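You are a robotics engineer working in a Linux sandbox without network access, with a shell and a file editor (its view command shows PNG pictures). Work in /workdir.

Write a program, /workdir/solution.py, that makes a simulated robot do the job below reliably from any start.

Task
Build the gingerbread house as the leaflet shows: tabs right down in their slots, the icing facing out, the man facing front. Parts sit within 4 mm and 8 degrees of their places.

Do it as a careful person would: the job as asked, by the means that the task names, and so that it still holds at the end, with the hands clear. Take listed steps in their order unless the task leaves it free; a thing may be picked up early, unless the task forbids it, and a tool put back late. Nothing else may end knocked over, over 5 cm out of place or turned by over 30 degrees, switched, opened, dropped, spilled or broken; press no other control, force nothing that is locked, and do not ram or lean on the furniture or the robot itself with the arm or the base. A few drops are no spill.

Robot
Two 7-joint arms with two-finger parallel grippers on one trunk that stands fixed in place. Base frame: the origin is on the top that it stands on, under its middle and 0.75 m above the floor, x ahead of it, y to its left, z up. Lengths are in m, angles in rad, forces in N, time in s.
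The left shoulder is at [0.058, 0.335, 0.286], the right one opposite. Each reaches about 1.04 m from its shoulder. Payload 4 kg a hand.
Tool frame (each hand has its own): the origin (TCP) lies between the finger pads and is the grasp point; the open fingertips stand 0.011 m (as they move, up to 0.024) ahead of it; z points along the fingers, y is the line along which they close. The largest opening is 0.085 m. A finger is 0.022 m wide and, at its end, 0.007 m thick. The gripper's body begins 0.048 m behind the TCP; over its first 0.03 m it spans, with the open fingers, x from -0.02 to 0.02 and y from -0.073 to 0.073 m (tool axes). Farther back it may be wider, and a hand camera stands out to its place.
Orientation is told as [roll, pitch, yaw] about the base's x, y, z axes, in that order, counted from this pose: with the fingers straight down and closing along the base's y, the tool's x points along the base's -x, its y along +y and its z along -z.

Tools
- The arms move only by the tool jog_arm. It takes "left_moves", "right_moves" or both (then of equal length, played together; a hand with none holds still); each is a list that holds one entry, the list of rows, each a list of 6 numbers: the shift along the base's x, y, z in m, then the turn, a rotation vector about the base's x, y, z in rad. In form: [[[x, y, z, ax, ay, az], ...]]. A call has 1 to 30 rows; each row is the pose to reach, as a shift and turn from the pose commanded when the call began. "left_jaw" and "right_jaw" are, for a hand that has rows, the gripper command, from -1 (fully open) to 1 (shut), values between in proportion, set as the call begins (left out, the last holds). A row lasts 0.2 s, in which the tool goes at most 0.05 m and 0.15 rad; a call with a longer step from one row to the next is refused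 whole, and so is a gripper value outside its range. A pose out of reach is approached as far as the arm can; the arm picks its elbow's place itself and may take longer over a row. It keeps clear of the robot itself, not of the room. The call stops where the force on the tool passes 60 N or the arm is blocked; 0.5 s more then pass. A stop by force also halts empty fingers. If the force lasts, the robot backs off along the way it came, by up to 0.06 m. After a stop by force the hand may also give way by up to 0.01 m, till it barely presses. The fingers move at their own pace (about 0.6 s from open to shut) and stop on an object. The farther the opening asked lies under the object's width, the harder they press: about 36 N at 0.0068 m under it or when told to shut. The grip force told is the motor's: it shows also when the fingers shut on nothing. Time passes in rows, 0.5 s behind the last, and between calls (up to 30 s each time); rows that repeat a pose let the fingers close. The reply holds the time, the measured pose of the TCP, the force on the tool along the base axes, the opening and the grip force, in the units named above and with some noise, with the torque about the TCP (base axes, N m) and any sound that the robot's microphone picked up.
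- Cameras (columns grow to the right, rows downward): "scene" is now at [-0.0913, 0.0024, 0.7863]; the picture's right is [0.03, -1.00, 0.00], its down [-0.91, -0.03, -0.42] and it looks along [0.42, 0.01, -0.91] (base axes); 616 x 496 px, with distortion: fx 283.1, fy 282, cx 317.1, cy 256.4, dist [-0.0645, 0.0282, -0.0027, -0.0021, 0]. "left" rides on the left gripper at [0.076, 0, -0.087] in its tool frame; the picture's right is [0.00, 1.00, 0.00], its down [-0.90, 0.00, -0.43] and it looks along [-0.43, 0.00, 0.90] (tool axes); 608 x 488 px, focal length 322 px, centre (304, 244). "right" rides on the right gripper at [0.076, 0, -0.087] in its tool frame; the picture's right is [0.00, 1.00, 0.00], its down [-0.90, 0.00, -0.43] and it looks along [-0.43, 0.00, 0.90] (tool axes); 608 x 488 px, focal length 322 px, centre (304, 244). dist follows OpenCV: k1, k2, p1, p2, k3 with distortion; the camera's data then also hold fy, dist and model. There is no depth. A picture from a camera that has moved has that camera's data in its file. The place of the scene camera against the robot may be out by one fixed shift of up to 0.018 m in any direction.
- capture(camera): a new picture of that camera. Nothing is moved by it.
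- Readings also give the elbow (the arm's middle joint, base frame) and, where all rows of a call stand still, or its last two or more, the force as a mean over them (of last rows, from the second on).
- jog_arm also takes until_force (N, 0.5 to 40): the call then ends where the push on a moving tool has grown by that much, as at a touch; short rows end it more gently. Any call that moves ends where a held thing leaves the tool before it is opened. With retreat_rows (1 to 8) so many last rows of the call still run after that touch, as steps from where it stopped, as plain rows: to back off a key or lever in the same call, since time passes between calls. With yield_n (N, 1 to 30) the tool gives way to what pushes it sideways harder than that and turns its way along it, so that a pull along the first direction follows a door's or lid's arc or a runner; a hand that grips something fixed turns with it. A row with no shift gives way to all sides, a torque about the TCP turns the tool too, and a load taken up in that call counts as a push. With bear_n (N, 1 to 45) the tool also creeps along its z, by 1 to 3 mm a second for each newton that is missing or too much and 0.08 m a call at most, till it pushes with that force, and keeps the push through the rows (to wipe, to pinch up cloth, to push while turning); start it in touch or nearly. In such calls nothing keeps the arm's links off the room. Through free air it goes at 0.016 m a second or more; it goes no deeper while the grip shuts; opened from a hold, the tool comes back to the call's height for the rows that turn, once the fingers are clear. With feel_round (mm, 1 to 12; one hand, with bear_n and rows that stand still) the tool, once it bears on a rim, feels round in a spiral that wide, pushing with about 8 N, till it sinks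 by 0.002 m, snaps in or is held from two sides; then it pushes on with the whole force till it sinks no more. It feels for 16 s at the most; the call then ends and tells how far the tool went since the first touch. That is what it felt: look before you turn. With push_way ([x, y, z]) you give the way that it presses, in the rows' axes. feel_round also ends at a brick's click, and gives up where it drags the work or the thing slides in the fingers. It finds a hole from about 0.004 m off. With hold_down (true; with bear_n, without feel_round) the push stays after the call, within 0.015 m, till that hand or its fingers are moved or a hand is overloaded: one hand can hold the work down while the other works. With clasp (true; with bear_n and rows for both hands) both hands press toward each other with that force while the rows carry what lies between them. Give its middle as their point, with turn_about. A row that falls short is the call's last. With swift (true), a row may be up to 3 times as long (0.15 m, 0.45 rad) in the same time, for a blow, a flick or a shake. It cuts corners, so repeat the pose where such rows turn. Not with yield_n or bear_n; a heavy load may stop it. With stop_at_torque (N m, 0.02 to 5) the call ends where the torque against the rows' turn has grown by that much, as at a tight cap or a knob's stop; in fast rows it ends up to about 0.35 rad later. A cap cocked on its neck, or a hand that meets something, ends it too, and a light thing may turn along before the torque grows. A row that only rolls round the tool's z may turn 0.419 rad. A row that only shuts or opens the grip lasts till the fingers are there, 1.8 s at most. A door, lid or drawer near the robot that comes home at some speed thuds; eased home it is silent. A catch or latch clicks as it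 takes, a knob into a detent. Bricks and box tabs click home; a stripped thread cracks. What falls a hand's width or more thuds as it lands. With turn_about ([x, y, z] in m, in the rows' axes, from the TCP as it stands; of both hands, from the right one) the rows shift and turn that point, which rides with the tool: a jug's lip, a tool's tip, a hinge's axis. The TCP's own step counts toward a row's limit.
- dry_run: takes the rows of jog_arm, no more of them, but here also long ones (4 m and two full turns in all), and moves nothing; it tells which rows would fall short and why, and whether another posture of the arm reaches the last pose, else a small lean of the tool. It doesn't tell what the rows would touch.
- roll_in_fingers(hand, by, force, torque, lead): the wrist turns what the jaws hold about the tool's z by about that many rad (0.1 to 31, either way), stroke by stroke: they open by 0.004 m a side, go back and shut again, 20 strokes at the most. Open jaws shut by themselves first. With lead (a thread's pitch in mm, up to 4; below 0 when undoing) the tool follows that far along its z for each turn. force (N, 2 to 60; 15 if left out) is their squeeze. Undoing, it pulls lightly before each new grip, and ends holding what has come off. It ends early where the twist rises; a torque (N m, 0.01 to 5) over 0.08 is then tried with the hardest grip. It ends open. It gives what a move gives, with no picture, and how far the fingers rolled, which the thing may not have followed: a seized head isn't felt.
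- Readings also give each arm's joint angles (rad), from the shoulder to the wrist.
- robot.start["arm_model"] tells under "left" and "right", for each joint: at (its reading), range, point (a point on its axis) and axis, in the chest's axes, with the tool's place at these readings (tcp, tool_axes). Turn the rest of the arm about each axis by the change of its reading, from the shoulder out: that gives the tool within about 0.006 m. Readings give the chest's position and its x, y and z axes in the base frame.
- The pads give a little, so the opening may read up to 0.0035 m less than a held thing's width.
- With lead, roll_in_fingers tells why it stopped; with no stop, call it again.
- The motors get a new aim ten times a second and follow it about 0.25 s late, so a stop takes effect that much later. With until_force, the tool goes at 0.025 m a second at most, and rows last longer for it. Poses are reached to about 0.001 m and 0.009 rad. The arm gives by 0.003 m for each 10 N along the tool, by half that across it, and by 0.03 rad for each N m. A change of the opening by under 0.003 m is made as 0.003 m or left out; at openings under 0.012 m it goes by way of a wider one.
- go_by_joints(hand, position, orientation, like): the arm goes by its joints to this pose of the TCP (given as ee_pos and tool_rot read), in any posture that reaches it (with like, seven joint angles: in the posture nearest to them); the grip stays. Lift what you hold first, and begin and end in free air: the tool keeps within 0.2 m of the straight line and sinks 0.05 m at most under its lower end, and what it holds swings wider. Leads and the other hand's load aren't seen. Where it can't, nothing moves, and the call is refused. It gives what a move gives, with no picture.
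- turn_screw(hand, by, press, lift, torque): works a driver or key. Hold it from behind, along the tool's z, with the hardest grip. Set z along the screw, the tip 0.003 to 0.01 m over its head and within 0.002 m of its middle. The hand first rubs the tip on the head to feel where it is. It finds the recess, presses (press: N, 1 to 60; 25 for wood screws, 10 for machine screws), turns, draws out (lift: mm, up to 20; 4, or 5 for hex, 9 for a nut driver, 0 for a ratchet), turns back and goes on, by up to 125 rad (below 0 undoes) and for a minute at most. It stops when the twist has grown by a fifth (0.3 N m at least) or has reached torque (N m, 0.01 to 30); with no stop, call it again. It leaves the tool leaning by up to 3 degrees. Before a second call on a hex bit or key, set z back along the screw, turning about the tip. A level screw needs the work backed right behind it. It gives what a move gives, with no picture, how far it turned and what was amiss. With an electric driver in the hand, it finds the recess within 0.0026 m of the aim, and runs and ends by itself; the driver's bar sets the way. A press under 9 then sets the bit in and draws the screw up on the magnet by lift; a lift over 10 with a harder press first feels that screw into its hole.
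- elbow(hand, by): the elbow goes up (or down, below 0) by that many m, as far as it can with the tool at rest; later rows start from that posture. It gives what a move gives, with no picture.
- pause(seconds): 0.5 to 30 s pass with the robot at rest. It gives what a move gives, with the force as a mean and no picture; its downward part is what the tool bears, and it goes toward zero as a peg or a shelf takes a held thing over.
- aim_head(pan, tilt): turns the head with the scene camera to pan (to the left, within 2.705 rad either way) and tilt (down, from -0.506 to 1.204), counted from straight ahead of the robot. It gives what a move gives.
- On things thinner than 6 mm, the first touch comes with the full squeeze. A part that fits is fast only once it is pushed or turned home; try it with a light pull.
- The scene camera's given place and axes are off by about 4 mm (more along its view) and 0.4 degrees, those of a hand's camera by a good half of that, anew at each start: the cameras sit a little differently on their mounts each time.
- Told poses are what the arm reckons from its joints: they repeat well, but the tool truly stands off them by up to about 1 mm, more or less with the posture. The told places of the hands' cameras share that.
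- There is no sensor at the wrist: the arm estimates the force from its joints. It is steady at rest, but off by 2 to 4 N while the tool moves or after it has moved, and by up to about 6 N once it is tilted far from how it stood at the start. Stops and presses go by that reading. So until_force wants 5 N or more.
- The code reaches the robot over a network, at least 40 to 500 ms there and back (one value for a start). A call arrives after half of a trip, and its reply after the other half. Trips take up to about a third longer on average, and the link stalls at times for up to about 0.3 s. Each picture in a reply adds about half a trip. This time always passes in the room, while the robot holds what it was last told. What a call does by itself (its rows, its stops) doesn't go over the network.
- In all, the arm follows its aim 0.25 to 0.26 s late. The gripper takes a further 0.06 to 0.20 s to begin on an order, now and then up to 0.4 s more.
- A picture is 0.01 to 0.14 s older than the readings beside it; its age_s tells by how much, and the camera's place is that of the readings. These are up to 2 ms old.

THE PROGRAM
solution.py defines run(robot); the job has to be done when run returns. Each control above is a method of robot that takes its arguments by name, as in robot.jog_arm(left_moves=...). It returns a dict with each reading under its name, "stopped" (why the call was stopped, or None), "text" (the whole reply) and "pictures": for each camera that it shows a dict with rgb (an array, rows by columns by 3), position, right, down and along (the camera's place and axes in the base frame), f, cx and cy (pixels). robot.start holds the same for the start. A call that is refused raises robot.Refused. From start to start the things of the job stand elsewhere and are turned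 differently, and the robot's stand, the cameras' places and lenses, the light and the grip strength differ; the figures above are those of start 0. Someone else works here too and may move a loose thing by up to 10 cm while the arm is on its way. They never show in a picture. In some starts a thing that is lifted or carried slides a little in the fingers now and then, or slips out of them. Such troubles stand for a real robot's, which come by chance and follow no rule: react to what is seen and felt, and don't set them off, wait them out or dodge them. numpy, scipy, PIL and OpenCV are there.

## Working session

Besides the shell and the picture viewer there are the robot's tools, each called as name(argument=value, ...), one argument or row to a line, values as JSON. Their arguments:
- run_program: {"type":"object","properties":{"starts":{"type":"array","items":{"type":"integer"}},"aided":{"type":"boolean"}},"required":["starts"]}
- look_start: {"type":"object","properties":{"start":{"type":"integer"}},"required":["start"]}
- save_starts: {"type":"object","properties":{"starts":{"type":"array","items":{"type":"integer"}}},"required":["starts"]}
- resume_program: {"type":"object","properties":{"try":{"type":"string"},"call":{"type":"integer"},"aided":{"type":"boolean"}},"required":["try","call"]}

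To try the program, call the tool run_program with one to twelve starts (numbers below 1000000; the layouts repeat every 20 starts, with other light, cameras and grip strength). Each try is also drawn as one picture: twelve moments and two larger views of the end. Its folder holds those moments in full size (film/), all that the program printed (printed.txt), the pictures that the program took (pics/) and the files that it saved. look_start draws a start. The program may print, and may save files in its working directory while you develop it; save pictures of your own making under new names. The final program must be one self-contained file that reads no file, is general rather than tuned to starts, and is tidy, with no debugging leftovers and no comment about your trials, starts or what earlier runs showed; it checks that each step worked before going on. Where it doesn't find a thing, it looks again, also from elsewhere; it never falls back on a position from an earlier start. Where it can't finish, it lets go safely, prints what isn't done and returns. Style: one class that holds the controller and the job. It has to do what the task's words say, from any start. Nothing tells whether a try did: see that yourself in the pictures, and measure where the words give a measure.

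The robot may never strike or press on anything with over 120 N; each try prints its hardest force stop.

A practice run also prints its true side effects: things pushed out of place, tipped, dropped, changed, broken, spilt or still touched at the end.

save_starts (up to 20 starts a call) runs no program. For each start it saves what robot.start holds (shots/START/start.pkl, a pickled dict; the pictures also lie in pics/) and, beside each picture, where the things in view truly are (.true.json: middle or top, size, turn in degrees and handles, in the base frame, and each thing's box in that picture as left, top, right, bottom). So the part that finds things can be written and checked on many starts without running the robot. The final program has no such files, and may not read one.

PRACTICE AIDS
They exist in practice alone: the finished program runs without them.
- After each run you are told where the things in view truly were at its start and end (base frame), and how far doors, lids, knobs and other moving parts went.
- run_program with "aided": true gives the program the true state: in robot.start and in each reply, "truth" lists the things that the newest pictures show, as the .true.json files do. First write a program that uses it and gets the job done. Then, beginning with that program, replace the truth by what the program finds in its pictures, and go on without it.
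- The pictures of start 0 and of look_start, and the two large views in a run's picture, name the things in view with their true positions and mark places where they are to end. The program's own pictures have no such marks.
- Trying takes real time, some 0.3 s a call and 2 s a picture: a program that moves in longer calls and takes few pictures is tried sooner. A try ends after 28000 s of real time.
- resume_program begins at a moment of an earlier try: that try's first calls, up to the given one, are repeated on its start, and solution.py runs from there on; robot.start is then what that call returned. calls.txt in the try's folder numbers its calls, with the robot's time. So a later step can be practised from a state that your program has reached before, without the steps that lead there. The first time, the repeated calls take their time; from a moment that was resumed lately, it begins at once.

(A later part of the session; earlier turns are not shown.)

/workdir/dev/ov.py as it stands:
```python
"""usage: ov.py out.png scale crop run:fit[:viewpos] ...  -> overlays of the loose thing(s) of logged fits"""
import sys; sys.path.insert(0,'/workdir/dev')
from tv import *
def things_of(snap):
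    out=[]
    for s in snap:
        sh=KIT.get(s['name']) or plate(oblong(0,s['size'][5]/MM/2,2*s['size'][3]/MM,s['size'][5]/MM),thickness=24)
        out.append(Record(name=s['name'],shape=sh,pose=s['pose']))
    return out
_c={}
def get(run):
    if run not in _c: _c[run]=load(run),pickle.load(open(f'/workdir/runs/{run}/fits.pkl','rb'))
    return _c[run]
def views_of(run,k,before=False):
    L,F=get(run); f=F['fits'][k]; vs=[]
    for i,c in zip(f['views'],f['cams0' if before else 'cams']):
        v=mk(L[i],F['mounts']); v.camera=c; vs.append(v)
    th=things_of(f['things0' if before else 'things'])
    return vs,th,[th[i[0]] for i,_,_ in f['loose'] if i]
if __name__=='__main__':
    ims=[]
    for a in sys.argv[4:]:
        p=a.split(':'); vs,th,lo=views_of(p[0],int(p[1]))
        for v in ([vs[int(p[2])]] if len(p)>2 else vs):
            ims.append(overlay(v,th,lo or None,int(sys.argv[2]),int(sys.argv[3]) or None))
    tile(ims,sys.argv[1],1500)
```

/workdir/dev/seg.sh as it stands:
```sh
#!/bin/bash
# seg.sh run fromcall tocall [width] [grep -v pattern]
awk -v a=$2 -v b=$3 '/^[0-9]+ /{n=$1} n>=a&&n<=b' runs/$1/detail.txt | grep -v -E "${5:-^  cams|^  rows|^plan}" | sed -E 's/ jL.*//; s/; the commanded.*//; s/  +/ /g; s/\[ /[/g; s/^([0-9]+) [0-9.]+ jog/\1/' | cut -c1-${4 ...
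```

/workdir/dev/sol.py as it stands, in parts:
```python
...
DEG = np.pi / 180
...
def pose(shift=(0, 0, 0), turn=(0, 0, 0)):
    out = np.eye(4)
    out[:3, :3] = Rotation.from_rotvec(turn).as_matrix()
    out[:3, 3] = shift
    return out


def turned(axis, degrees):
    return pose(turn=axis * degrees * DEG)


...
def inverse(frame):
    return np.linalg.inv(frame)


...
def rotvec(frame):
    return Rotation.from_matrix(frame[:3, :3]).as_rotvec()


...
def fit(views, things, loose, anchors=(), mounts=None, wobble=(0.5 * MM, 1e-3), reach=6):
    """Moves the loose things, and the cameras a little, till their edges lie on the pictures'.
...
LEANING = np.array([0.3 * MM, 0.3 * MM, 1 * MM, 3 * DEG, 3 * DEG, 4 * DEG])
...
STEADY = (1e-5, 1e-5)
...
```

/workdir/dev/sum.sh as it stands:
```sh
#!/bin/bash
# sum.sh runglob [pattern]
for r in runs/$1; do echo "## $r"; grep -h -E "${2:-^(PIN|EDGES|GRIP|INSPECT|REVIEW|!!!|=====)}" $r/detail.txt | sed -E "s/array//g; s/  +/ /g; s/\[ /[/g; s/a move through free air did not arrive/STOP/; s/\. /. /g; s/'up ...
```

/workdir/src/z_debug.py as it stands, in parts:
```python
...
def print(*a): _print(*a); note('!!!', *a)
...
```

View /workdir/runs/024_start181/film.png

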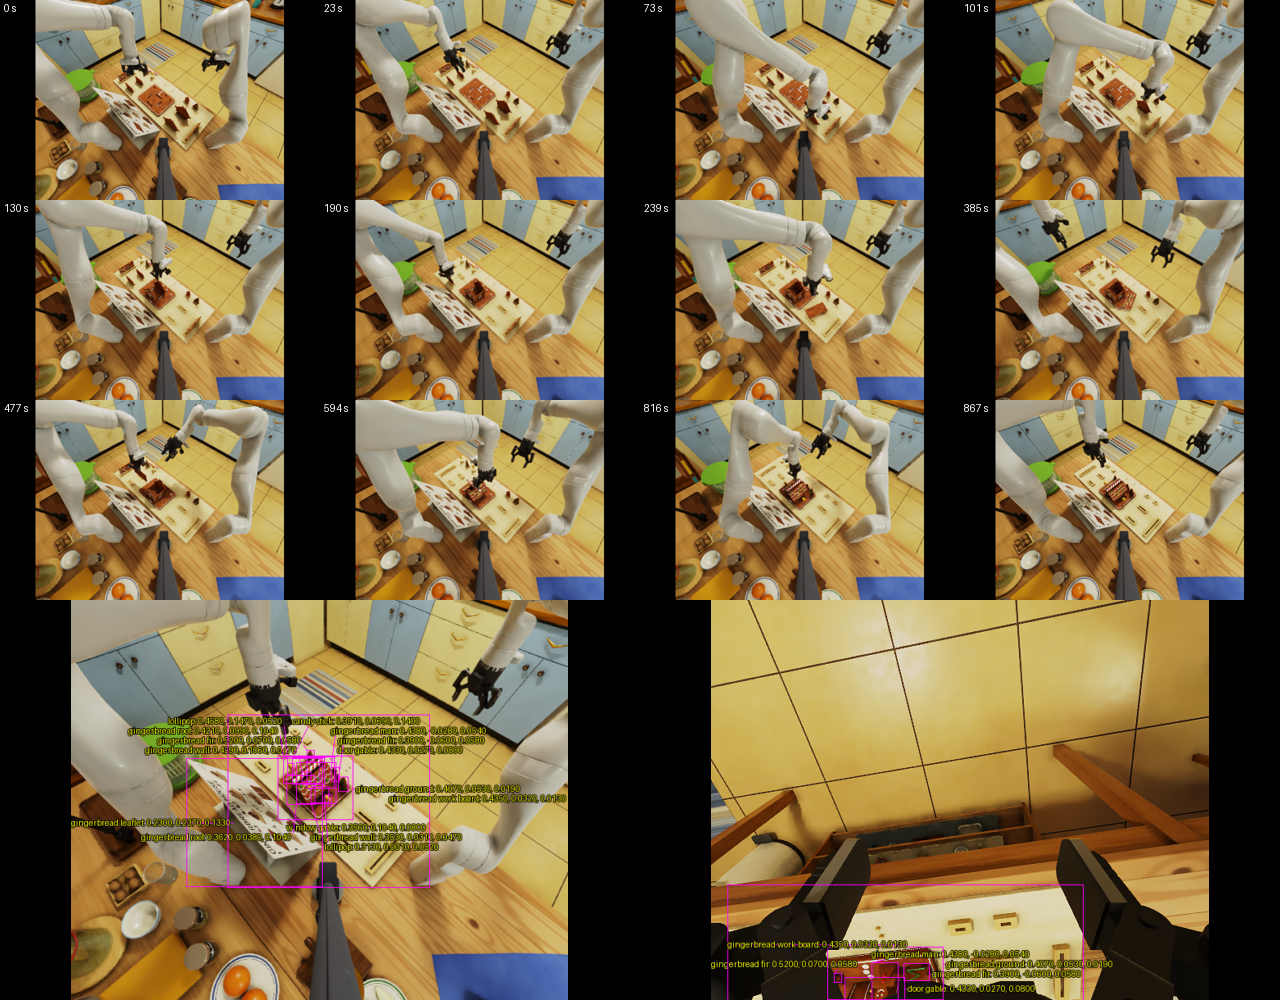

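```bash
cd /workdir && cat dev/tv.py | head -30; cat > dev/t27.py <<'E'
import sys; sys.path.insert(0,'/workdir/dev')
from ov import *
run,name=sys.argv[1:3]
L,F=get(run); seen=set()
for k,f in enumerate(F['fits']):
    if len(f['views'])!=2 or tuple(f['views']) in seen or not f['loose']: continue
    vs,th,lo=views_of(run,k)
    g=[t for t in th if t.name==name]
    if not g: continue
    g=g[0]
    if np.linalg.norm((inverse(F['site'])@g.pose)[:2,3])>.09: continue
    seen.add(tuple(f['views'])); p0=g.pose.copy(); out=[]
    for a in (0,3,5):
        g.pose=p0@turned(X,a)
        fit([Record(**vars(v)) for v in vs],th,[(g,g.pose,LEANING)],reach=4,wobble=STEADY)
        out.append('%.1f (%.2f/%d)'%(rotvec(inverse(F['site'])@g.pose)[0]/DEG,g.match,g.hits))
    print(k,L[f['views'][0]]['call'],L[f['views'][0]]['tag'],*out)
E
python3 dev/t27.py 024_start181 "door gable" 2>&1 | tail -32
```

```text
import sys,pickle,time; sys.path.insert(0,'/workdir/src')
from a_vision import *
np.set_printoptions(precision=2,suppress=True,linewidth=200)
KIT=kit()
G0=turned(Z,45)@pose((0.325,-0.25,0))
FLAT=turned(X,-90)
def load(run): return pickle.load(open(f'/workdir/runs/{run}/log.pkl','rb'))
def toolof(st,h):
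    T=np.eye(4);T[:3,:3]=Rotation.from_euler('xyz',st[h+'_tool_rot']).as_matrix();T[:3,3]=st[h+'_ee_pos'];return T@DOWN
def mk(l,mounts=None):
    st=l['state'];H=('left','right');h=l['cam'] if l['cam']!='scene' else None
    v=make_view(l['pic'],h,{k:toolof(st,k) for k in H},{k:st[k+'_gripper_width'] for k in H},mounts[h] if mounts and h else np.eye(4))
    v.rgb=l['pic']['rgb']; return v
def thing(name,p): return Record(name=name,shape=KIT[name],pose=p)
def ground(): return thing('ground',G0@pose((0,0,.0184))@FLAT)
def at(u,v,z=.0124,yaw=0): return G0@pose((u,v,z))@turned(Z,yaw)
def nominal(): return [thing(n,at(u,v,.0124,y)) for n,u,v,y in [('door gable',-.24,-.035,0),('window gable',-.24,.09,0),('wall',.23,-.015,0),('wall',.23,.09,0),('fir',-.28,-.15,0),('fir',.28,-.14,0),('man',-.195,-.15,0),('roof',-.38,.025,90),('roof',.365,.025,-90),('lollipop',.195,-.14,0),('lollipop',.36,-.14,0)]]
def six(T): return np.r_[T[:3,3]*1000,rotvec(T)/DEG]
def overlay(v,things,show=None,sc=2,crop=None):
    im=cv2.resize(v.rgb[:,:,::-1],None,fx=sc,fy=sc,interpolation=cv2.INTER_CUBIC)
    m=cv2.resize((~v.clear).astype(np.uint8),None,fx=sc,fy=sc,interpolation=cv2.INTER_NEAREST)>0
    im[m]=(im[m]*0.7+np.array([70,0,0])).astype(np.uint8); pts=[]
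    for t in show or things:
        if t.pose is None: continue
        e=visible_edges(v,t,things)
        if not len(e): continue
        f,tr,P,n=measure_edges(v,inverse(v.camera)@t.pose,e,2)
        uv=project(v.lens,P); pts.append(uv)
        for p,a,b in zip(uv,f,tr):
            c=(0,255,0) if b>.15 and abs(a)<.5 else (0,255,255) if b>.15 and abs(a)<1 else (255,0,255) if b>.15 else (255,255,0)
Traceback (most recent call last):
  File "/workdir/dev/t27.py", line 15, in <module>
    fit([Record(**vars(v)) for v in vs],th,[(g,g.pose,LEANING)],reach=4,wobble=STEADY)
                                                      ^^^^^^^
NameError: name 'LEANING' is not defined
```

```bash
cd /workdir && dev/sum.sh "024_start180" "^(PIN|EDGES|GRIP|!!!|DRAG|NOEDGES|NOPLAN)" 150 | grep -v "^PIN [0-9]*[02468] " | head -30;  dev/sum.sh "024_start179" "^(PIN|EDGES|GRIP lol|!!!|DRAG|NOEDGES|NOPLAN|===== l)" 170 | head -90
```

```text
## runs/024_start180
GRIP window gable left 8.0/0.8 8.0/0.3 7.6/3.9
!!! FORCED DROP window gable 20 28
!!! window gable: STOP
!!! window gable: it has slipped out of the fingers
PIN 1 window gable m 0.68/1207 (([0., 111., 1.]), ([-0.23, 0.95, -0.2 ])) TRUE? [] 19.2
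EDGES window gable right [0. 0. -2.5] offers True gap 4.1 cost 2.7
!!! window gable: the fingers found no hold on its edges
PIN 3 window gable m 0.70/1254 (([0., 111., 1.]), ([-0.23, 0.95, -0.2 ])) TRUE? [] 18.7
EDGES window gable right [0. 0. -2.5] offers True gap 4.4 cost 8.6
!!! window gable: the fingers found no hold on its edges
PIN 5 window gable m 0.68/1218 (([0., 111., 1.]), ([-0.23, 0.95, -0.2 ])) TRUE? [] 27.5
DRAG window gable
PIN 7 window gable m 0.64/1161 (([0., 113., 1.]), ([-0.18, 0.97, -0.16])) TRUE? [] 34.6
EDGES window gable right [0. 0. -2.5] offers True gap 4.7 cost 2.6
!!! window gable: the fingers found no hold on its edges
PIN 9 window gable m 0.70/1258 (([0., 113., 2.]), ([-0.16, 0.98, -0.14])) TRUE? [] 18.3
EDGES window gable right [0. 0. -2.5] offers True gap 4.7 cost 8.6
!!! window gable: the fingers found no hold on its edges
PIN 11 window gable m 0.67/1214 (([1., 113., 1.]), ([-0.19, 0.97, -0.16])) TRUE? [] 16.9
DRAG window gable
PIN 13 window gable m 0.63/1149 (([1., 114., 1.]), ([-0.15, 0.98, -0.12])) TRUE? [] 17.7
EDGES window gable right [0. 0. -2.5] offers True gap 4.0 cost 2.7
!!! window gable: the fingers found no hold on its edges
PIN 15 window gable m 0.64/1164 (([1., 114., 1.]), ([-0.14, 0.98, -0.13])) TRUE? [] 24.2
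EDGES window gable right [0. 0. -2.5] offers True gap 4.0 cost 8.7
!!! window gable: the fingers found no hold on its edges
PIN 17 window gable m 0.64/1162 (([1., 114., 1.]), ([-0.15, 0.98, -0.13])) TRUE? [] 26.7
DRAG window gable
PIN 19 window gable m 0.68/1246 (([2., 120., 3.]), ([0. , 1. , -0.01])) TRUE? [] 24.6
## runs/024_start179
===== lollipop call 160
GRIP lollipop left 9.6/3.7
!!! FORCED DROP lollipop 6 11
!!! lollipop: it has slipped out of the fingers
PIN 0 lollipop m 0.57/504 (([158., 40., -9.]), ([-0. , 1. , -0.05])) TRUE? [] 8.8
PIN 1 lollipop m 0.57/504 (([158., 40., -9.]), ([-0. , 1. , -0.05])) TRUE? [] 5.6
EDGES lollipop right [0. 0. 59.8] offers True gap 0.5 cost 3.2
GRIP lollipop right 26.8/7.1
PIN 2 lollipop m 0.68/221 (([-19., -123., 190.]), ([-0.02, -0.07, 1. ])) TRUE? [] 1.8
GRIP lollipop left 10.0/0.6 10.0/0.3 10.0/0.1 10.0/5.1
GRIP lollipop left 9.6/3.2
GRIP lollipop left 10.0/2.3
GRIP lollipop left 10.0/1.4
===== lollipop call 262
GRIP lollipop left 10.0/1.7 10.0/0.5 10.0/0.2 10.0/0.1 9.6/4.8
!!! FORCED DROP lollipop 7 17
!!! lollipop: it has slipped out of the fingers
PIN 3 lollipop m 0.61/517 (([142., -59., -0.]), ([-0.99, 0.01, 0.17])) TRUE? [] 5.9
PIN 4 lollipop m 0.61/517 (([142., -59., -0.]), ([-0.99, 0.01, 0.17])) TRUE? [] 5.6
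NOEDGES
DRAG lollipop
PIN 5 lollipop m 0.65/506 (([160., -74., 0.]), ([-0.99, 0.01, 0.16])) TRUE? [] 5.4
PIN 6 lollipop m 0.65/506 (([160., -74., 0.]), ([-0.99, 0.01, 0.16])) TRUE? [] 5.3
NOEDGES
DRAG lollipop
PIN 7 lollipop m 0.53/416 (([172., -76., 0.]), ([1. , 0. , -0.07])) TRUE? [] 9.0
PIN 8 lollipop m 0.53/416 (([172., -76., 0.]), ([1. , 0. , -0.07])) TRUE? [] 10.4
NOEDGES
DRAG lollipop
PIN 9 lollipop m 0.64/473 (([183., -77., 0.]), ([0.98, 0. , 0.17])) TRUE? [] 5.9
PIN 10 lollipop m 0.64/473 (([183., -77., 0.]), ([0.98, 0. , 0.17])) TRUE? [] 6.1
NOEDGES
DRAG lollipop
PIN 11 lollipop m 0.67/481 (([195., -79., -0.]), ([0.99, -0. , 0.15])) TRUE? [] 7.5
PIN 12 lollipop m 0.67/481 (([195., -79., -0.]), ([0.99, -0. , 0.15])) TRUE? [] 7.1
NOEDGES
DRAG lollipop
PIN 13 lollipop m 0.66/431 (([212., -81., 0.]), ([-0.99, 0.02, 0.17])) TRUE? [] 9.1
PIN 14 lollipop m 0.66/431 (([212., -81., 0.]), ([-0.99, 0.02, 0.17])) TRUE? [] 7.3
NOEDGES
DRAG lollipop
!!! lollipop: it does not stay where it was seen
PIN 15 lollipop m 0.65/400 (([224., -83., -0.]), ([-0.99, 0.01, 0.15])) TRUE? [] 5.4
PIN 16 lollipop m 0.65/400 (([224., -83., -0.]), ([-0.99, 0.01, 0.15])) TRUE? [] 5.4
NOEDGES
DRAG lollipop
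PIN 17 lollipop m 0.56/302 (([241., -84., -1.]), ([-0.99, -0. , -0.12])) TRUE? [] 9.6
PIN 18 lollipop m 0.56/302 (([241., -84., -1.]), ([-0.99, -0. , -0.12])) TRUE? [] 5.7
NOEDGES
DRAG lollipop
PIN 19 lollipop m 0.63/346 (([246., -85., -0.]), ([-1. , -0.02, 0.01])) TRUE? [] 5.9
PIN 20 lollipop m 0.63/346 (([246., -85., -0.]), ([-1. , -0.02, 0.01])) TRUE? [] 5.7
NOEDGES
DRAG lollipop
PIN 21 lollipop m 0.43/248 (([254., -85., -1.]), ([-0.04, 0.01, -1. ])) TRUE? [] 9.4
PIN 22 lollipop m 0.43/248 (([254., -85., -1.]), ([-0.04, 0.01, -1. ])) TRUE? [] 5.8
NOEDGES
DRAG lollipop
PIN 23 lollipop m 0.64/291 (([268., -87., -0.]), ([0.99, -0.02, 0.12])) TRUE? [] 5.0
PIN 24 lollipop m 0.64/291 (([268., -87., -0.]), ([0.99, -0.02, 0.12])) TRUE? [] 5.0
NOEDGES
DRAG lollipop
PIN 25 lollipop m 0.40/149 (([284., -80., -9.]), ([0.04, 1. , -0.04])) TRUE? [] 5.0
PIN 26 lollipop m 0.40/149 (([284., -80., -9.]), ([0.04, 1. , -0.04])) TRUE? [] 5.2
EDGES lollipop left [0. 0. 59.8] offers False gap 3.4 cost 6.9
GRIP lollipop left 27.2/4.8
!!! lollipop: it does not stay where it was seen
PIN 27 lollipop m 0.61/262 (([-40., -160., -1.]), ([-0.01, -1. , -0.02])) TRUE? [] 6.5
PIN 28 lollipop m 0.61/262 (([-40., -160., -1.]), ([-0.01, -1. , -0.02])) TRUE? [] 6.4
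EDGES lollipop right [0. 0. 59.8] offers True gap 12.7 cost 0.5
GRIP lollipop right 25.6/0.1 24.8/0.4 24.4/1.5 24.4/2.8
PIN 29 lollipop m 0.44/140 (([-22., -128., 190.]), ([0.04, 0.05, 1. ])) TRUE? [] 2.0
GRIP lollipop left 9.6/4.3
!!! lollipop: it does not go into its hole
GRIP lollipop left 9.6/3.3
GRIP lollipop left 9.6/2.2
GRIP lollipop left 10.0/1.6
GRIP lollipop left 10.0/0.6 10.0/0.1 10.0/0.2 10.0/0.1 10.0/0.1 10.0/0.1 10.0/0.1 9.6/4.0
GRIP lollipop left 9.6/3.0
GRIP lollipop left 10.0/2.0
GRIP lollipop left 10.0/1.6
GRIP lollipop left 10.0/0.3 10.0/0.8 10.0/0.0 10.0/0.1 10.0/0.1 10.0/0.0 10.0/0.1 9.6/4.4
!!! The house is built.
```

```bash
cd /workdir && sed -i 's/^run,name=/LEANING=np.array([0.3*MM,0.3*MM,1*MM,3*DEG,3*DEG,4*DEG]); STEADY=(1e-5,1e-5)\nrun,name=/' dev/t27.py && python3 dev/t27.py 024_start181 "door gable" 2>&1 | tail -28
```

```text
232 260 roof 1.2 (0.24/108) 6.5 (0.75/332) 6.6 (0.73/324)
237 263 roof 5.4 (0.45/222) 5.8 (0.63/295) 7.1 (0.77/388)
239 266 roof 4.6 (0.40/171) 5.9 (0.51/204) 6.7 (0.57/235)
240 271 roof 5.9 (0.63/225) 6.7 (0.69/261) 6.8 (0.71/266)
309 308 candy stick 3.9 (0.47/189) 4.5 (0.56/207) 6.9 (0.72/293)
314 311 candy stick 6.8 (0.76/279) 6.6 (0.72/271) 6.6 (0.72/271)
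316 314 candy stick 6.7 (0.73/260) 6.8 (0.74/262) 6.9 (0.74/264)
317 318 candy stick 6.7 (0.74/267) 7.0 (0.76/277) 7.0 (0.77/278)
327 331 lollipop 5.6 (0.45/154) 7.0 (0.60/214) 7.1 (0.60/216)
334 334 lollipop 6.1 (0.50/175) 7.2 (0.62/223) 7.2 (0.63/231)
341 337 lollipop 6.0 (0.47/161) 7.1 (0.62/219) 7.2 (0.63/224)
348 340 lollipop 6.3 (0.51/171) 7.2 (0.62/217) 7.2 (0.64/229)
354 345 lollipop 5.3 (0.40/138) 7.0 (0.63/227) 7.1 (0.61/224)
367 359 lollipop 4.6 (0.46/127) 5.5 (0.46/139) 7.1 (0.60/202)
374 362 lollipop 5.4 (0.48/132) 6.8 (0.58/188) 7.0 (0.63/210)
381 365 lollipop 6.1 (0.56/154) 7.2 (0.64/207) 7.4 (0.67/219)
388 368 lollipop 5.4 (0.52/129) 7.3 (0.65/211) 7.3 (0.65/214)
394 373 lollipop 3.4 (0.40/111) 5.9 (0.52/163) 6.9 (0.62/212)
407 384 man 6.1 (0.73/243) 6.5 (0.75/250) 6.7 (0.76/253)
412 387 man 4.9 (0.70/120) 4.7 (0.65/110) 5.0 (0.65/110)
414 390 man 2.6 (0.45/52) 5.5 (0.64/89) 5.9 (0.66/91)
418 394 man 6.3 (0.65/293) 6.4 (0.67/302) 6.5 (0.66/296)
424 403 fir 6.1 (0.69/228) 6.3 (0.75/227) 6.5 (0.75/225)
429 406 fir 5.8 (0.72/218) 6.4 (0.78/224) 6.6 (0.77/219)
433 410 fir 6.2 (0.69/228) 6.3 (0.75/224) 6.5 (0.75/222)
439 421 fir 5.6 (0.73/215) 6.2 (0.74/227) 6.2 (0.75/229)
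444 424 fir 5.9 (0.77/210) 6.2 (0.77/219) 6.3 (0.77/218)
448 428 fir 5.8 (0.70/202) 6.1 (0.72/214) 6.3 (0.72/216)
```

```bash
cd /workdir && dev/sum.sh "024_start184" "^(PIN|EDGES|GRIP lol|!!!|DRAG|NOEDGES|NOPLAN|===== l)" 130 | grep -v "^PIN [0-9]*[02468] " | head -60; cat runs/024_start179/printed.txt | tail -5; grep -n -i -E "crack|snap|sound|thud|click" runs/024_start179/detail.txt | cut -c1-200 | head
```

```text
## runs/024_start184
===== lollipop call 180
GRIP lollipop left 10.0/1.4 10.0/1.2 10.0/0.1 9.6/3.5
!!! FORCED DROP lollipop 9 11
!!! lollipop: it has slipped out of the fingers
PIN 1 lollipop m 0.66/565 (([141., -37., -4.]), ([0.06, 0.93, -0.36])) TRUE? [] 12.7
EDGES lollipop left [0. 0. 59.8] offers False gap 0.9 cost 7.5
GRIP lollipop left 27.2/4.9
PIN 3 lollipop m 0.71/249 (([-60., -161., -8.]), ([-0.16, -0.99, -0. ])) TRUE? [] 5.2
EDGES lollipop right [0. 0. 59.8] offers True gap 2.3 cost 1.5
GRIP lollipop right 26.0/2.6
!!! lollipop: it has slipped out of the fingers
PIN 5 lollipop m 0.69/245 (([-59., -163., -8.]), ([-0.14, -0.99, -0.02])) TRUE? [] 12.1
EDGES lollipop left [0. 0. 59.8] offers False gap 2.3 cost 7.1
GRIP lollipop left 25.6/0.7 26.8/4.4
PIN 7 lollipop m 0.68/242 (([-80., -158., -8.]), ([-0.07, -1. , -0.02])) TRUE? [] 4.7
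EDGES lollipop right [0. 0. 59.8] offers True gap 4.3 cost 1.2
GRIP lollipop right 27.2/5.7
GRIP lollipop left 10.0/0.1 10.0/3.6
GRIP lollipop left 10.0/1.0 10.0/0.3 10.0/0.2 10.0/0.0 10.0/0.0 10.0/0.0 10.0/0.1 9.6/3.5
GRIP lollipop left 10.0/0.9 10.0/1.1
GRIP lollipop left 10.0/0.4 10.0/0.0 10.0/0.0 10.0/0.0 10.0/0.0 10.0/0.0 10.0/0.0 10.0/0.1 9.6/3.8
GRIP lollipop left 10.0/1.4
GRIP lollipop left 10.0/1.2
GRIP lollipop left 10.0/0.6 10.0/0.0 10.0/0.0 10.0/0.0 10.0/0.1 9.6/2.9
GRIP lollipop left 10.0/1.7
GRIP lollipop left 10.0/1.0 10.0/0.3 10.0/0.0 10.0/3.2
===== lollipop call 465
GRIP lollipop left 10.0/1.5 10.0/0.7 10.0/0.1 9.6/3.6
!!! FORCED DROP lollipop 13 18
!!! lollipop: it has slipped out of the fingers
PIN 9 lollipop m 0.56/319 (([-220., 14., 0.]), ([-0.99, 0.01, 0.15])) TRUE? [] 9.1
NOEDGES
DRAG lollipop
PIN 11 lollipop m 0.54/303 (([-225., 14., 0.]), ([-0.99, 0.01, 0.14])) TRUE? [] 5.5
NOEDGES
DRAG lollipop
PIN 13 lollipop m 0.55/312 (([-230., 14., -0.]), ([0.99, -0.01, 0.13])) TRUE? [] 5.3
NOEDGES
DRAG lollipop
PIN 15 lollipop m 0.40/224 (([-232., 13., 1.]), ([0.95, 0.27, 0.16])) TRUE? [] 5.6
NOEDGES
DRAG lollipop
PIN 17 lollipop m 0.56/314 (([-236., 14., 0.]), ([-0.99, -0. , 0.15])) TRUE? [] 6.6
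NOEDGES
DRAG lollipop
PIN 19 lollipop m 0.54/303 (([-241., 13., -0.]), ([0.99, 0.05, 0.14])) TRUE? [] 6.0
NOEDGES
DRAG lollipop
!!! lollipop: it does not stay where it was seen
PIN 21 lollipop m 0.53/299 (([-243., 13., 1.]), ([-0.99, -0.06, 0.16])) TRUE? [] 4.9
NOEDGES
DRAG lollipop
PIN 23 lollipop m 0.48/268 (([-245., 13., 0.]), ([0.97, 0.21, 0.14])) TRUE? [] 5.5
NOEDGES
DRAG lollipop
PIN 25 lollipop m 0.58/326 (([-249., 15., -0.]), ([-0.99, -0. , 0.13])) TRUE? [] 6.0
NOEDGES
DRAG lollipop
PIN 27 lollipop m 0.44/241 (([-256., 17., -1.]), ([-0.98, -0.16, 0.11])) TRUE? [] 5.6
lollipop: it does not stay where it was seen
lollipop: it does not stay where it was seen
lollipop: it does not go into its hole
The house is built.
calls 876 t 1759.1 site [406.87  53.15  25.52   0.01   0.04  44.98]
290:168 334.5 jog 3 l [102.9  29.4 177.3] F [-1.3, 0.3, 0.7] w 0.0224 0.1  heard: thud
584:278 551.0 jog 3 l [ 58.9 -31.4 223.3] F [-0.9, -0.4, -1.3] w 0.0224 0.0  heard: thud
```

```bash
cd /workdir && python3 dev/t27.py 024_start181 "door gable" 2>&1 | head -n -27 | tail -14; dev/seg.sh 024_start181 122 232 120 "^  cams|^  rows|^plan|^  fit" | grep -v "^PIN" | head -75
```

```text
56 82 wall -0.5 (0.64/409) 0.2 (0.69/399) 3.0 (0.44/256)
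58 85 wall -0.5 (0.67/374) 0.2 (0.69/382) 3.2 (0.46/236)
59 90 wall -0.3 (0.74/371) -0.2 (0.73/367) 0.7 (0.68/339)
65 105 wall -0.7 (0.68/331) 0.8 (0.68/334) 1.2 (0.66/326)
70 108 wall -0.5 (0.63/379) 0.1 (0.70/399) 2.1 (0.54/308)
72 111 wall -0.4 (0.63/343) 0.3 (0.68/360) 3.6 (0.46/230)
73 116 wall -0.3 (0.74/371) -0.2 (0.74/373) 0.3 (0.69/347)
158 155 roof -0.4 (0.80/4) 2.4 (0.80/4) 4.4 (0.80/4)
195 190 roof -0.8 (0.45/49) 3.4 (0.05/6) 4.3 (0.03/3)
218 232 roof 3.4 (0.35/157) 6.4 (0.66/316) 6.5 (0.66/316)
223 235 roof 0.6 (0.16/91) 3.7 (0.46/258) 6.1 (0.63/397)
225 238 roof 0.3 (0.20/92) 3.9 (0.49/218) 5.2 (0.51/247)
226 243 roof 6.0 (0.69/290) 6.3 (0.70/294) 6.3 (0.70/296)
232 260 roof 1.2 (0.24/108) 6.5 (0.75/332) 6.6 (0.73/324)
122 2 l [-380.1 32.9 70. ] F [0.8, 0.7, 0.7] w 0.0067 2.9 
123 1 l [-380.1 32.9 70. ] F [0.8, 0.6, 0.3] w 0.0108 0.0 
124 2 l [-380.1 32.9 70. ] F [0.7, 0.6, 0.4] w 0.0067 2.7 
125 1 l [-380.1 32.9 69.9] F [0.8, 0.6, 0.3] w 0.0108 0.1 
126 2 l [-380.1 32.9 69.9] F [0.8, 0.7, 0.3] w 0.0067 2.4 
127 1 l [-380.2 32.8 69.9] F [0.9, 0.6, 0.4] w 0.0108 0.0 
128 2 l [-380.1 32.9 69.9] F [0.8, 0.7, 0.4] w 0.0067 2.5 
129 1 l [-380.1 32.9 69.9] F [0.8, 0.7, 0.3] w 0.0108 0.1 
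130 2 l [-380.2 32.8 69.9] F [0.9, 0.7, 0.4] w 0.0067 2.6 
GRIP roof left 6.7/2.9 6.7/2.7 6.7/2.4 6.7/2.5 6.7/2.6
131 3 l [-380.3 33.2 89.8] F [0.9, -0.7, -0.7] w 0.0067 2.7 
!!! FORCED DROP roof 5 18
132 5 l [-296. 31.3 220.1] F [1.3, 0.1, -1.2] w 0.0067 2.6 
133 3 l [-169.9 29.1 220.7] F [-0.2, -1.2, 0.3] w 0.0187 0.1 heard: thud
134 3 l [-169.6 29. 220.4] F [0.2, -0.6, -0.5] w 0.0187 0.0 
135 1 l [-169.6 29. 220.4] F [0.3, -0.6, -0.4] w 0.0055 0.1 
136 1 l [-169.6 29. 220.3] F [0.3, -0.6, -0.4] w 0.0175 0.1 
137 2 l [-169.6 29.1 261.3] F [2.0, -2.7, -1.3] w 0.0175 0.1 
!!! roof: it has slipped out of the fingers
138 8 l [-69.7 50.1 200. ] F [1.3, -1.4, 1.1] w 0.0852 0.1 
140 10 l [110.1 40.1 199.5] F [1.3, -1.1, -2.7] w 0.0852 0.1 
142 9 l [269.7 -60.8 170. ] F [0.8, -0.3, 0.9] w 0.0852 0.0 
144 11 l [99.8 -9.7 200.8] F [1.1, 0.4, -0.2] w 0.0852 0.1 
147 14 l [0. 39.9 240.2] F [-0.1, -0.6, 0.2] w 0.0852 0.1 
150 14 l [-100.3 19.9 219.7] F [1.0, 0.3, 0.4] w 0.0852 0.0 
EDGES roof right [-40. 0. 37.3] offers True gap 6.0 cost 1.8
153 14 l [380.1 120.6 299.8] F [0.5, -1.3, -0.2] w 0.0852 0.1 
154 10 r [-202.1 50.2 91.8] F [0.0, -0.6, 0.6] w 0.0852 0.1 
156 1 r [-202.8 48.6 51.1] F [-0.5, -0.2, 0.1] w 0.0852 0.0 
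158 1 r [-202.8 47.9 42.9] F [0.1, -0.4, 0.2] w 0.0852 0.0 
159 7 rU [-203.8 47.1 4.8] F [0.6, -0.5, 0.8] w 0.0852 0.0 
160 1 r [-204. 47.1 8.4] F [0.1, 0.0, -0.2] w 0.0852 0.1 
161 2 r [-203.7 47.1 9. ] F [0.1, 0.2, 0.2] w 0.0737 4.4 
162 1 r [-203.7 47.1 8.9] F [0.1, 0.2, -0.3] w 0.0773 0.0 
163 2 r [-203.6 47.2 9.4] F [-0.1, -0.2, 2.6] w 0.0739 4.5 
164 1 r [-204. 47.2 8.3] F [0.2, 0.0, -0.4] w 0.0775 0.0 
165 2 r [-203.3 46.4 9. ] F [0.0, -0.9, -0.4] w 0.0737 3.8 
166 1 r [-203.3 46.4 9. ] F [0.0, -1.0, -0.4] w 0.0775 0.0 
167 2 r [-203.3 46.4 9.4] F [-0.3, -1.2, 2.3] w 0.0737 4.7 
GRIP roof right 73.7/4.4 73.9/4.5 73.7/3.8 73.7/4.7
168 5 r [-202.5 48.4 32.8] F [0.4, -1.1, -1.8] w 0.0737 3.8 
169 22 r [-121.4 -40.4 182.5] F [-1.1, 0.2, -0.1] w 0.0713 0.1 stopped in row 13 (right hand): the held thing left the t
170 1 r [-121.4 -40.4 182.9] F [-1.5, 0.0, -0.3] w 0.0833 0.1 
171 2 r [-137. -62.1 212.6] F [-0.1, 0.1, -0.1] w 0.0833 0.0 
!!! roof: it has slipped out of the fingers
172 13 r [-260.1 -500.2 250. ] F [1.1, -0.3, 0.7] w 0.0833 0.2 
173 13 l [-70.7 50.1 199.2] F [0.3, -0.3, 0.9] w 0.0852 0.1 
175 10 l [110.4 40.6 200.3] F [-0.2, -0.9, -1.7] w 0.0852 0.1 
177 9 l [270. -60.3 170.2] F [0.0, -1.7, 0.1] w 0.0852 0.1 
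179 11 l [100.2 -9.5 200. ] F [0.1, -0.7, -0.4] w 0.0852 0.1 
182 14 l [0.1 40.3 240. ] F [1.3, -0.5, 0.3] w 0.0852 0.1 
185 14 l [-99.8 19.5 219.8] F [1.2, -1.4, 1.8] w 0.0852 0.2 
EDGES roof right [-40. 0. 37.3] offers True gap 4.7 cost 1.8
188 14 l [380.3 120.7 300. ] F [-0.1, -0.7, -0.6] w 0.0852 0.1 
189 10 r [-137.4 24. 95.3] F [0.0, -0.6, 1.8] w 0.0833 0.0 
191 1 r [-137.5 23.7 54.7] F [0.0, 0.7, -0.6] w 0.0833 0.1 
193 1 r [-136.1 24.5 46. ] F [0.5, 0.3, 0.1] w 0.0833 0.0 
194 7 rU [-135.4 24.9 10.2] F [0.9, -0.9, 4.0] w 0.0847 2.1 
195 1 r [-136.8 24.2 11.8] F [0.2, 0.5, 0.0] w 0.0835 0.5 
196 2 r [-134.2 25.3 14.6] F [0.7, 1.4, 6.6] w 0.0744 6.3 
GRIP roof right 74.4/6.3
197 5 r [-137.4 24.4 35. ] F [0.5, -1.3, -0.1] w 0.0737 4.5 
198 19 r [-30.2 -140.7 188.9] F [-2.5, 0.4, -2.6] w 0.0737 5.0 
200 18 l [91.1 -129.8 271.6] F [-0.9, -0.8, 0.0] w 0.0852 0.1 
202 10 l [54.3 -71.6 285.8] F [0.2, -0.3, -1.1] w 0.0852 0.1 
204 24 l [380. 120.3 299.8] F [1.1, -1.0, 0.5] w 0.0852 0.1 
205 3 r [-30.6 -140.7 189.5] F [-1.8, 1.0, -2.8] w 0.0737 4.9 
207 18 l [77.6 -65. 273. ] F [0.8, -2.2, -1.1] w 0.0852 0.1 
209 10 l [41.6 -8. 286.4] F [-0.1, -1.0, -1.6] w 0.0852 0.1 
211 29 l [-2.2 -84.2 290.7] F [1.9, -1.6, 0.1] w 0.0168 0.1 
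213 8 lU [-1.3 -84.8 235.6] F [0.2, 0.4, 0.5] w 0.0168 0.0 
214 2 l [-1.4 -84.9 235.7] F [0.2, 0.1, 0.6] w 0.0072 2.3 
215 1 l [-1.4 -84.9 235.6] F [0.3, 0.3, 0.5] w 0.0108 0.0 
216 2 l [-1.5 -85. 235.6] F [0.2, 0.1, 0.5] w 0.0072 1.4 
217 1 l [-1.5 -85. 235.6] F [0.1, 0.3, 0.4] w 0.0108 0.0 
```

```bash
cd /workdir && awk '/^EDGES/{c++} c==1||c==3' runs/024_start178/detail.txt | grep -v -E "^  cams|^PIN" | awk '/^!!!/{print; skip=1} /^EDGES/{skip=0} !skip' | sed -E 's/ jL.*//; s/  +/ /g' | cut -c1-170 | head -50; awk '/^EDGES/{c++} c==1' runs/024_start180/detail.txt | grep -v -E "^  cams|^PIN" | awk '/^!!!/{print; skip=1} /^EDGES/{skip=0} !skip' | sed -E 's/ jL.*//; s/  +/ /g' | cut -c1-170; grep -h -A25 "EDGES .*gable" runs/02[01]_*/detail.txt runs/019_*/detail.txt | grep -E "^(EDGES|GRIP|!!!)" | cut -c1-110 | head -40
```

```text
EDGES window gable right [ 0. 0. -2.5] offers True gap 3.6 cost 2.7
51 135.5 jog 14 l [380.4 120.7 299.5] F [0.4, 0.1, 1.6] w 0.0851 0.1 
52 139.3 jog 15 r [-61.5 92.2 97.9] F [0.1, -0.3, 0.5] w 0.0851 0.1 
54 140.6 jog 1 r [-61. 93.5 58.1] F [0.1, -0.4, -1.2] w 0.0851 0.1 
 fit 65 [21, 22] window gable m 0.58/221 moved [-0.12 1.8 1.24 0.63 0.27 0.27] at [-58.1 92.02 5.76 76.14 59.1 59.17]
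 fit 66 [21, 22] window gable m 0.58/220 moved [-0.11 1.78 1.26 0.6 0.3 0.22] at [-58.07 92.03 5.74 76.07 59.14 59.17]
56 142.5 jog 1 r [-60.3 92. 50. ] F [-0.5, 0.3, -0.3] w 0.0692 0.0 
57 144.7 jog 7 rU [-60.1 92.6 25.2] F [-1.0, 1.2, 1.8] w 0.0692 0.3 stopped in row 7 (right hand): the force on the tool changed by as much as was asked; the 
58 145.7 jog 1 r [-60.3 92.3 28.2] F [-0.2, 1.4, -0.1] w 0.0692 0.2 
59 147.6 jog 6 r [-60.4 92.2 80.2] F [-1.2, 0.5, -1.0] w 0.0692 0.1 
!!! window gable: the fingers found no hold on its edges
EDGES window gable right [ 0. 0. -2.5] offers True gap 17.6 cost 2.2
105 283.5 jog 14 l [380.3 121.1 299. ] F [-1.0, -0.3, -0.1] w 0.0851 0.1 
106 286.7 jog 12 r [-99.7 143.9 98.2] F [-0.2, -1.4, 0.9] w 0.0851 0.0 
108 288.0 jog 1 r [-100. 143.4 59.3] F [-0.3, 1.5, 0.5] w 0.0851 0.0 
 fit 157 [43, 44] window gable m 0.76/291 moved [-0.35 1.42 -0.01 0.35 0.18 -0.05] at [-100.12 141.84 6.15 90.93 0.02 0.07]
 fit 158 [43, 44] window gable m 0.76/291 moved [-0.35 1.46 0. 0.36 0.16 -0.02] at [-100.12 141.83 6.18 90.94 -0.02 0.08]
110 289.9 jog 1 r [-99.9 143.6 50.3] F [0.0, 0.5, -0.2] w 0.0692 0.0 
111 292.2 jog 7 rU [-100.3 143.8 13.5] F [-0.2, 0.1, 2.1] w 0.0692 0.1 
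112 293.2 jog 1 r [-99.7 143.7 16.4] F [0.7, 0.5, 0.9] w 0.0692 0.1 
113 294.7 jog 2 r [-100.4 144.3 16.5] F [-0.6, 0.1, -0.1] w 0.0585 0.0 
114 295.9 jog 1 r [-100.4 144.3 16.5] F [-0.4, 0.2, -0.1] w 0.0633 0.0 
115 297.2 jog 2 r [-100.4 144.5 16.7] F [0.0, 0.0, 0.7] w 0.0563 0.5 
116 298.4 jog 1 r [-99.5 143.5 16.8] F [-0.4, 0.4, -0.4] w 0.0633 0.1 
117 299.7 jog 2 r [-99.9 144.5 17.3] F [-0.4, 2.7, 1.1] w 0.0557 0.4 
118 300.8 jog 1 r [-99.9 143.8 16.2] F [-0.9, 0.9, -0.1] w 0.0636 0.1 
119 302.2 jog 2 r [-99.6 144.1 17. ] F [-0.9, 1.9, 2.2] w 0.0557 0.5 
120 303.3 jog 1 r [-100.5 143.7 16.4] F [-0.8, 1.4, -0.3] w 0.0636 0.1 
121 304.7 jog 2 r [-99.9 143.8 17.2] F [-0.3, 0.9, 1.8] w 0.0543 0.5 
122 306.0 jog 1 r [-100. 143.9 16.1] F [-1.1, 0.7, 0.3] w 0.0636 0.1 
123 307.4 jog 2 r [-99.9 144.5 17.2] F [-1.0, 1.3, 1.9] w 0.0535 0.3 
GRIP window gable right 58.5/0.0 56.3/0.5 55.7/0.4 55.7/0.5 54.3/0.5 53.5/0.3
124 309.5 jog 7 r [-100.1 143.3 79.8] F [-0.3, 1.3, -0.3] w 0.0697 0.1 
!!! window gable: the fingers found no hold on its edges
EDGES window gable right [ 0. 0. -2.5] offers True gap 4.1 cost 2.7
56 148.3 jog 14 l [380.8 120.4 300.1] F [0.2, -0.9, -1.3] w 0.0851 0.1 
57 153.7 jog 23 r [-49.6 100.6 103.1] F [-1.4, 1.3, 0.6] w 0.0851 0.1 
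59 154.9 jog 1 r [-49.5 88.3 65.3] F [-1.2, 2.1, -1.2] w 0.0851 0.0 
 fit 76 [21, 22] window gable m 0.43/164 moved [ 1.32 1.1 1.28 0.1 -0.44 0.65] at [-47.87 74.75 13.81 37.96 109.23 79.49]
 fit 77 [21, 22] window gable m 0.43/165 moved [ 1.32 1.11 1.28 0.1 -0.44 0.65] at [-47.88 74.75 13.81 37.96 109.23 79.48]
61 156.8 jog 1 r [-49.3 86.3 56.2] F [-1.1, 1.7, -1.3] w 0.0692 0.1 
62 158.9 jog 7 rU [-49.3 78.9 32. ] F [-2.3, 0.2, 0.7] w 0.0692 0.1 stopped in row 6 (right hand): the force on the tool changed by as much as was asked; the 
63 159.9 jog 1 r [-49.4 80.6 35.1] F [-1.2, 1.5, 0.7] w 0.0692 0.0 
64 161.9 jog 6 r [-49.3 95.5 85.3] F [-2.6, 1.0, -2.1] w 0.0692 0.1 
!!! window gable: the fingers found no hold on its edges
EDGES window gable right [ 0.   0.  -2.5] offers True gap 36.3 cost 2.0
!!! window gable: it does not lie where it was seen
EDGES window gable right [ 0.   0.  -2.5] offers True gap 38.3 cost 2.0
!!! window gable: it does not lie where it was seen
```

```bash
cd /workdir && cat > solution.py <<'E'
import numpy as np, cv2
def run(robot):
    hold=[[[0]*6]*2]
    for k,w in enumerate((0.069,0.060,0.058,0.056,0.052)):
        r=robot.jog_arm(right_moves=hold,right_jaw=1-2*w/0.085)
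        print(w,r['right_gripper_width'],r['right_grasp_force'],r['right_ft_force'],r['right_ee_pos'])
        p=robot.capture(camera='right')
        cv2.imwrite(f'g{k}.png',p['pictures']['right']['rgb'][:,:,::-1])
        print([(t['centre'],t.get('yaw'),t.get('tilt')) for t in p.get('truth',[]) if 'window' in t['name']])
E
```

```text
(no output)
```

resume_program(
  try="024_start178",
  call=112,
  aided=true,
)

```text
start 178: the program ran to its end; ended at 306 s after 10 calls; force stops 0; side effects: gh back is still touched; picture: runs/025_start178/film.png
truly, at the start (base frame, m): door gable middle [0.298, -0.107, 0.076], turned 45.0 degrees; window gable middle [0.209, -0.018, 0.076], turned 45.0 degrees; gingerbread wall middle [0.616, 0.239, 0.043], turned 45.0 degrees; gingerbread wall middle [0.542, 0.314, 0.043], turned 45.0 degrees; gingerbread fir middle [0.35, -0.216, 0.054], turned 45.0 degrees; gingerbread fir middle [0.739, 0.187, 0.054], turned 45.0 degrees; gingerbread man middle [0.411, -0.157, 0.05], turned 45.0 degrees; gingerbread roof middle [0.157, -0.162, 0.05], turned 135.0 degrees; gingerbread roof middle [0.681, 0.363, 0.05], turned -45.0 degrees; candy stick middle [0.687, 0.067, 0.02], turned -154.0 degrees; lollipop middle [0.679, 0.127, 0.049], turned 45.0 degrees; lollipop middle [0.796, 0.244, 0.049], turned 45.0 degrees; gingerbread ground middle [0.442, 0.088, 0.019], turned 45.0 degrees; gingerbread leaflet middle [0.255, 0.267, 0.133], turned 43.0 degrees; gingerbread work board middle [0.47, 0.067, 0.013], turned 45.0 degrees; spinner lid middle [0.539, 0.685, 0.156], turned to -0.0 degrees (shut 0.0, open 100.0)
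truly, at the end (base frame, m): door gable middle [0.298, -0.107, 0.076], turned 45.0 degrees; window gable middle [0.314, 0.078, 0.036], turned 47.0 degrees; gingerbread wall middle [0.616, 0.239, 0.043], turned 45.0 degrees; gingerbread wall middle [0.542, 0.314, 0.043], turned 45.0 degrees; gingerbread fir middle [0.35, -0.216, 0.054], turned 45.0 degrees; gingerbread fir middle [0.739, 0.187, 0.054], turned 45.0 degrees; gingerbread man middle [0.411, -0.157, 0.05], turned 45.0 degrees; gingerbread roof middle [0.157, -0.161, 0.05], turned 135.0 degrees; gingerbread roof middle [0.681, 0.363, 0.05], turned -45.0 degrees; candy stick middle [0.687, 0.067, 0.02], turned -154.0 degrees; lollipop middle [0.796, 0.244, 0.049], turned 45.0 degrees; gingerbread leaflet middle [0.255, 0.267, 0.133], turned 43.0 degrees; gingerbread ground middle [0.442, 0.088, 0.019], turned 45.0 degrees; gingerbread work board middle [0.47, 0.067, 0.013], turned 45.0 degrees; spinner lid middle [0.539, 0.685, 0.156], turned to -0.0 degrees (shut 0.0, open 100.0); spinner basket middle [0.534, 0.689, 0.08], turned to -0.0 degrees (shut 0.0, open 360.0)
truly, parts that move: spinner lid turns from 0 (shut) to 100 (open) degrees: -0 at the start, -0 to -0 on the way, -0 at the end; coffee mill crank turns from 0 (shut) to 360 (open) degrees: -0 at the start, -0 to -0 on the way, -0 at the end; spinner basket turns from 0 (shut) to 360 (open) degrees: -0 at the start, -0 to -0 on the way, -0 at the end
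0.069 0.0692 0.0 [0.8, 0.4, 0.5] [0.2701, 0.1196, 0.0422]
[([0.314, 0.076, 0.035], 46.0, 75)]
0.06 0.0605 0.1 [0.6, 0.4, 0.6] [0.27, 0.1196, 0.0422]
[([0.313, 0.076, 0.036], 46.0, 71)]
0.058 0.0571 0.2 [0.7, 0.3, -0.4] [0.2701, 0.1198, 0.0426]
[([0.313, 0.076, 0.036], 47.0, 71)]
0.056 0.0563 0.1 [-1.5, 1.2, 0.1] [0.2694, 0.1197, 0.0426]
[([0.314, 0.077, 0.036], 48.0, 71)]
0.052 0.0515 0.1 [-0.7, 1.5, 1.7] [0.2694, 0.1203, 0.043]
[([0.314, 0.078, 0.036], 47.0, 71)]
```

```bash
cd /workdir && python3 -c "
import cv2,numpy as np
d='runs/025_start178/'
cv2.imwrite('dev/o.png',np.hstack([cv2.imread(d+f'g{k}.png') for k in (0,4)]))"
```

```text
(no output)
```

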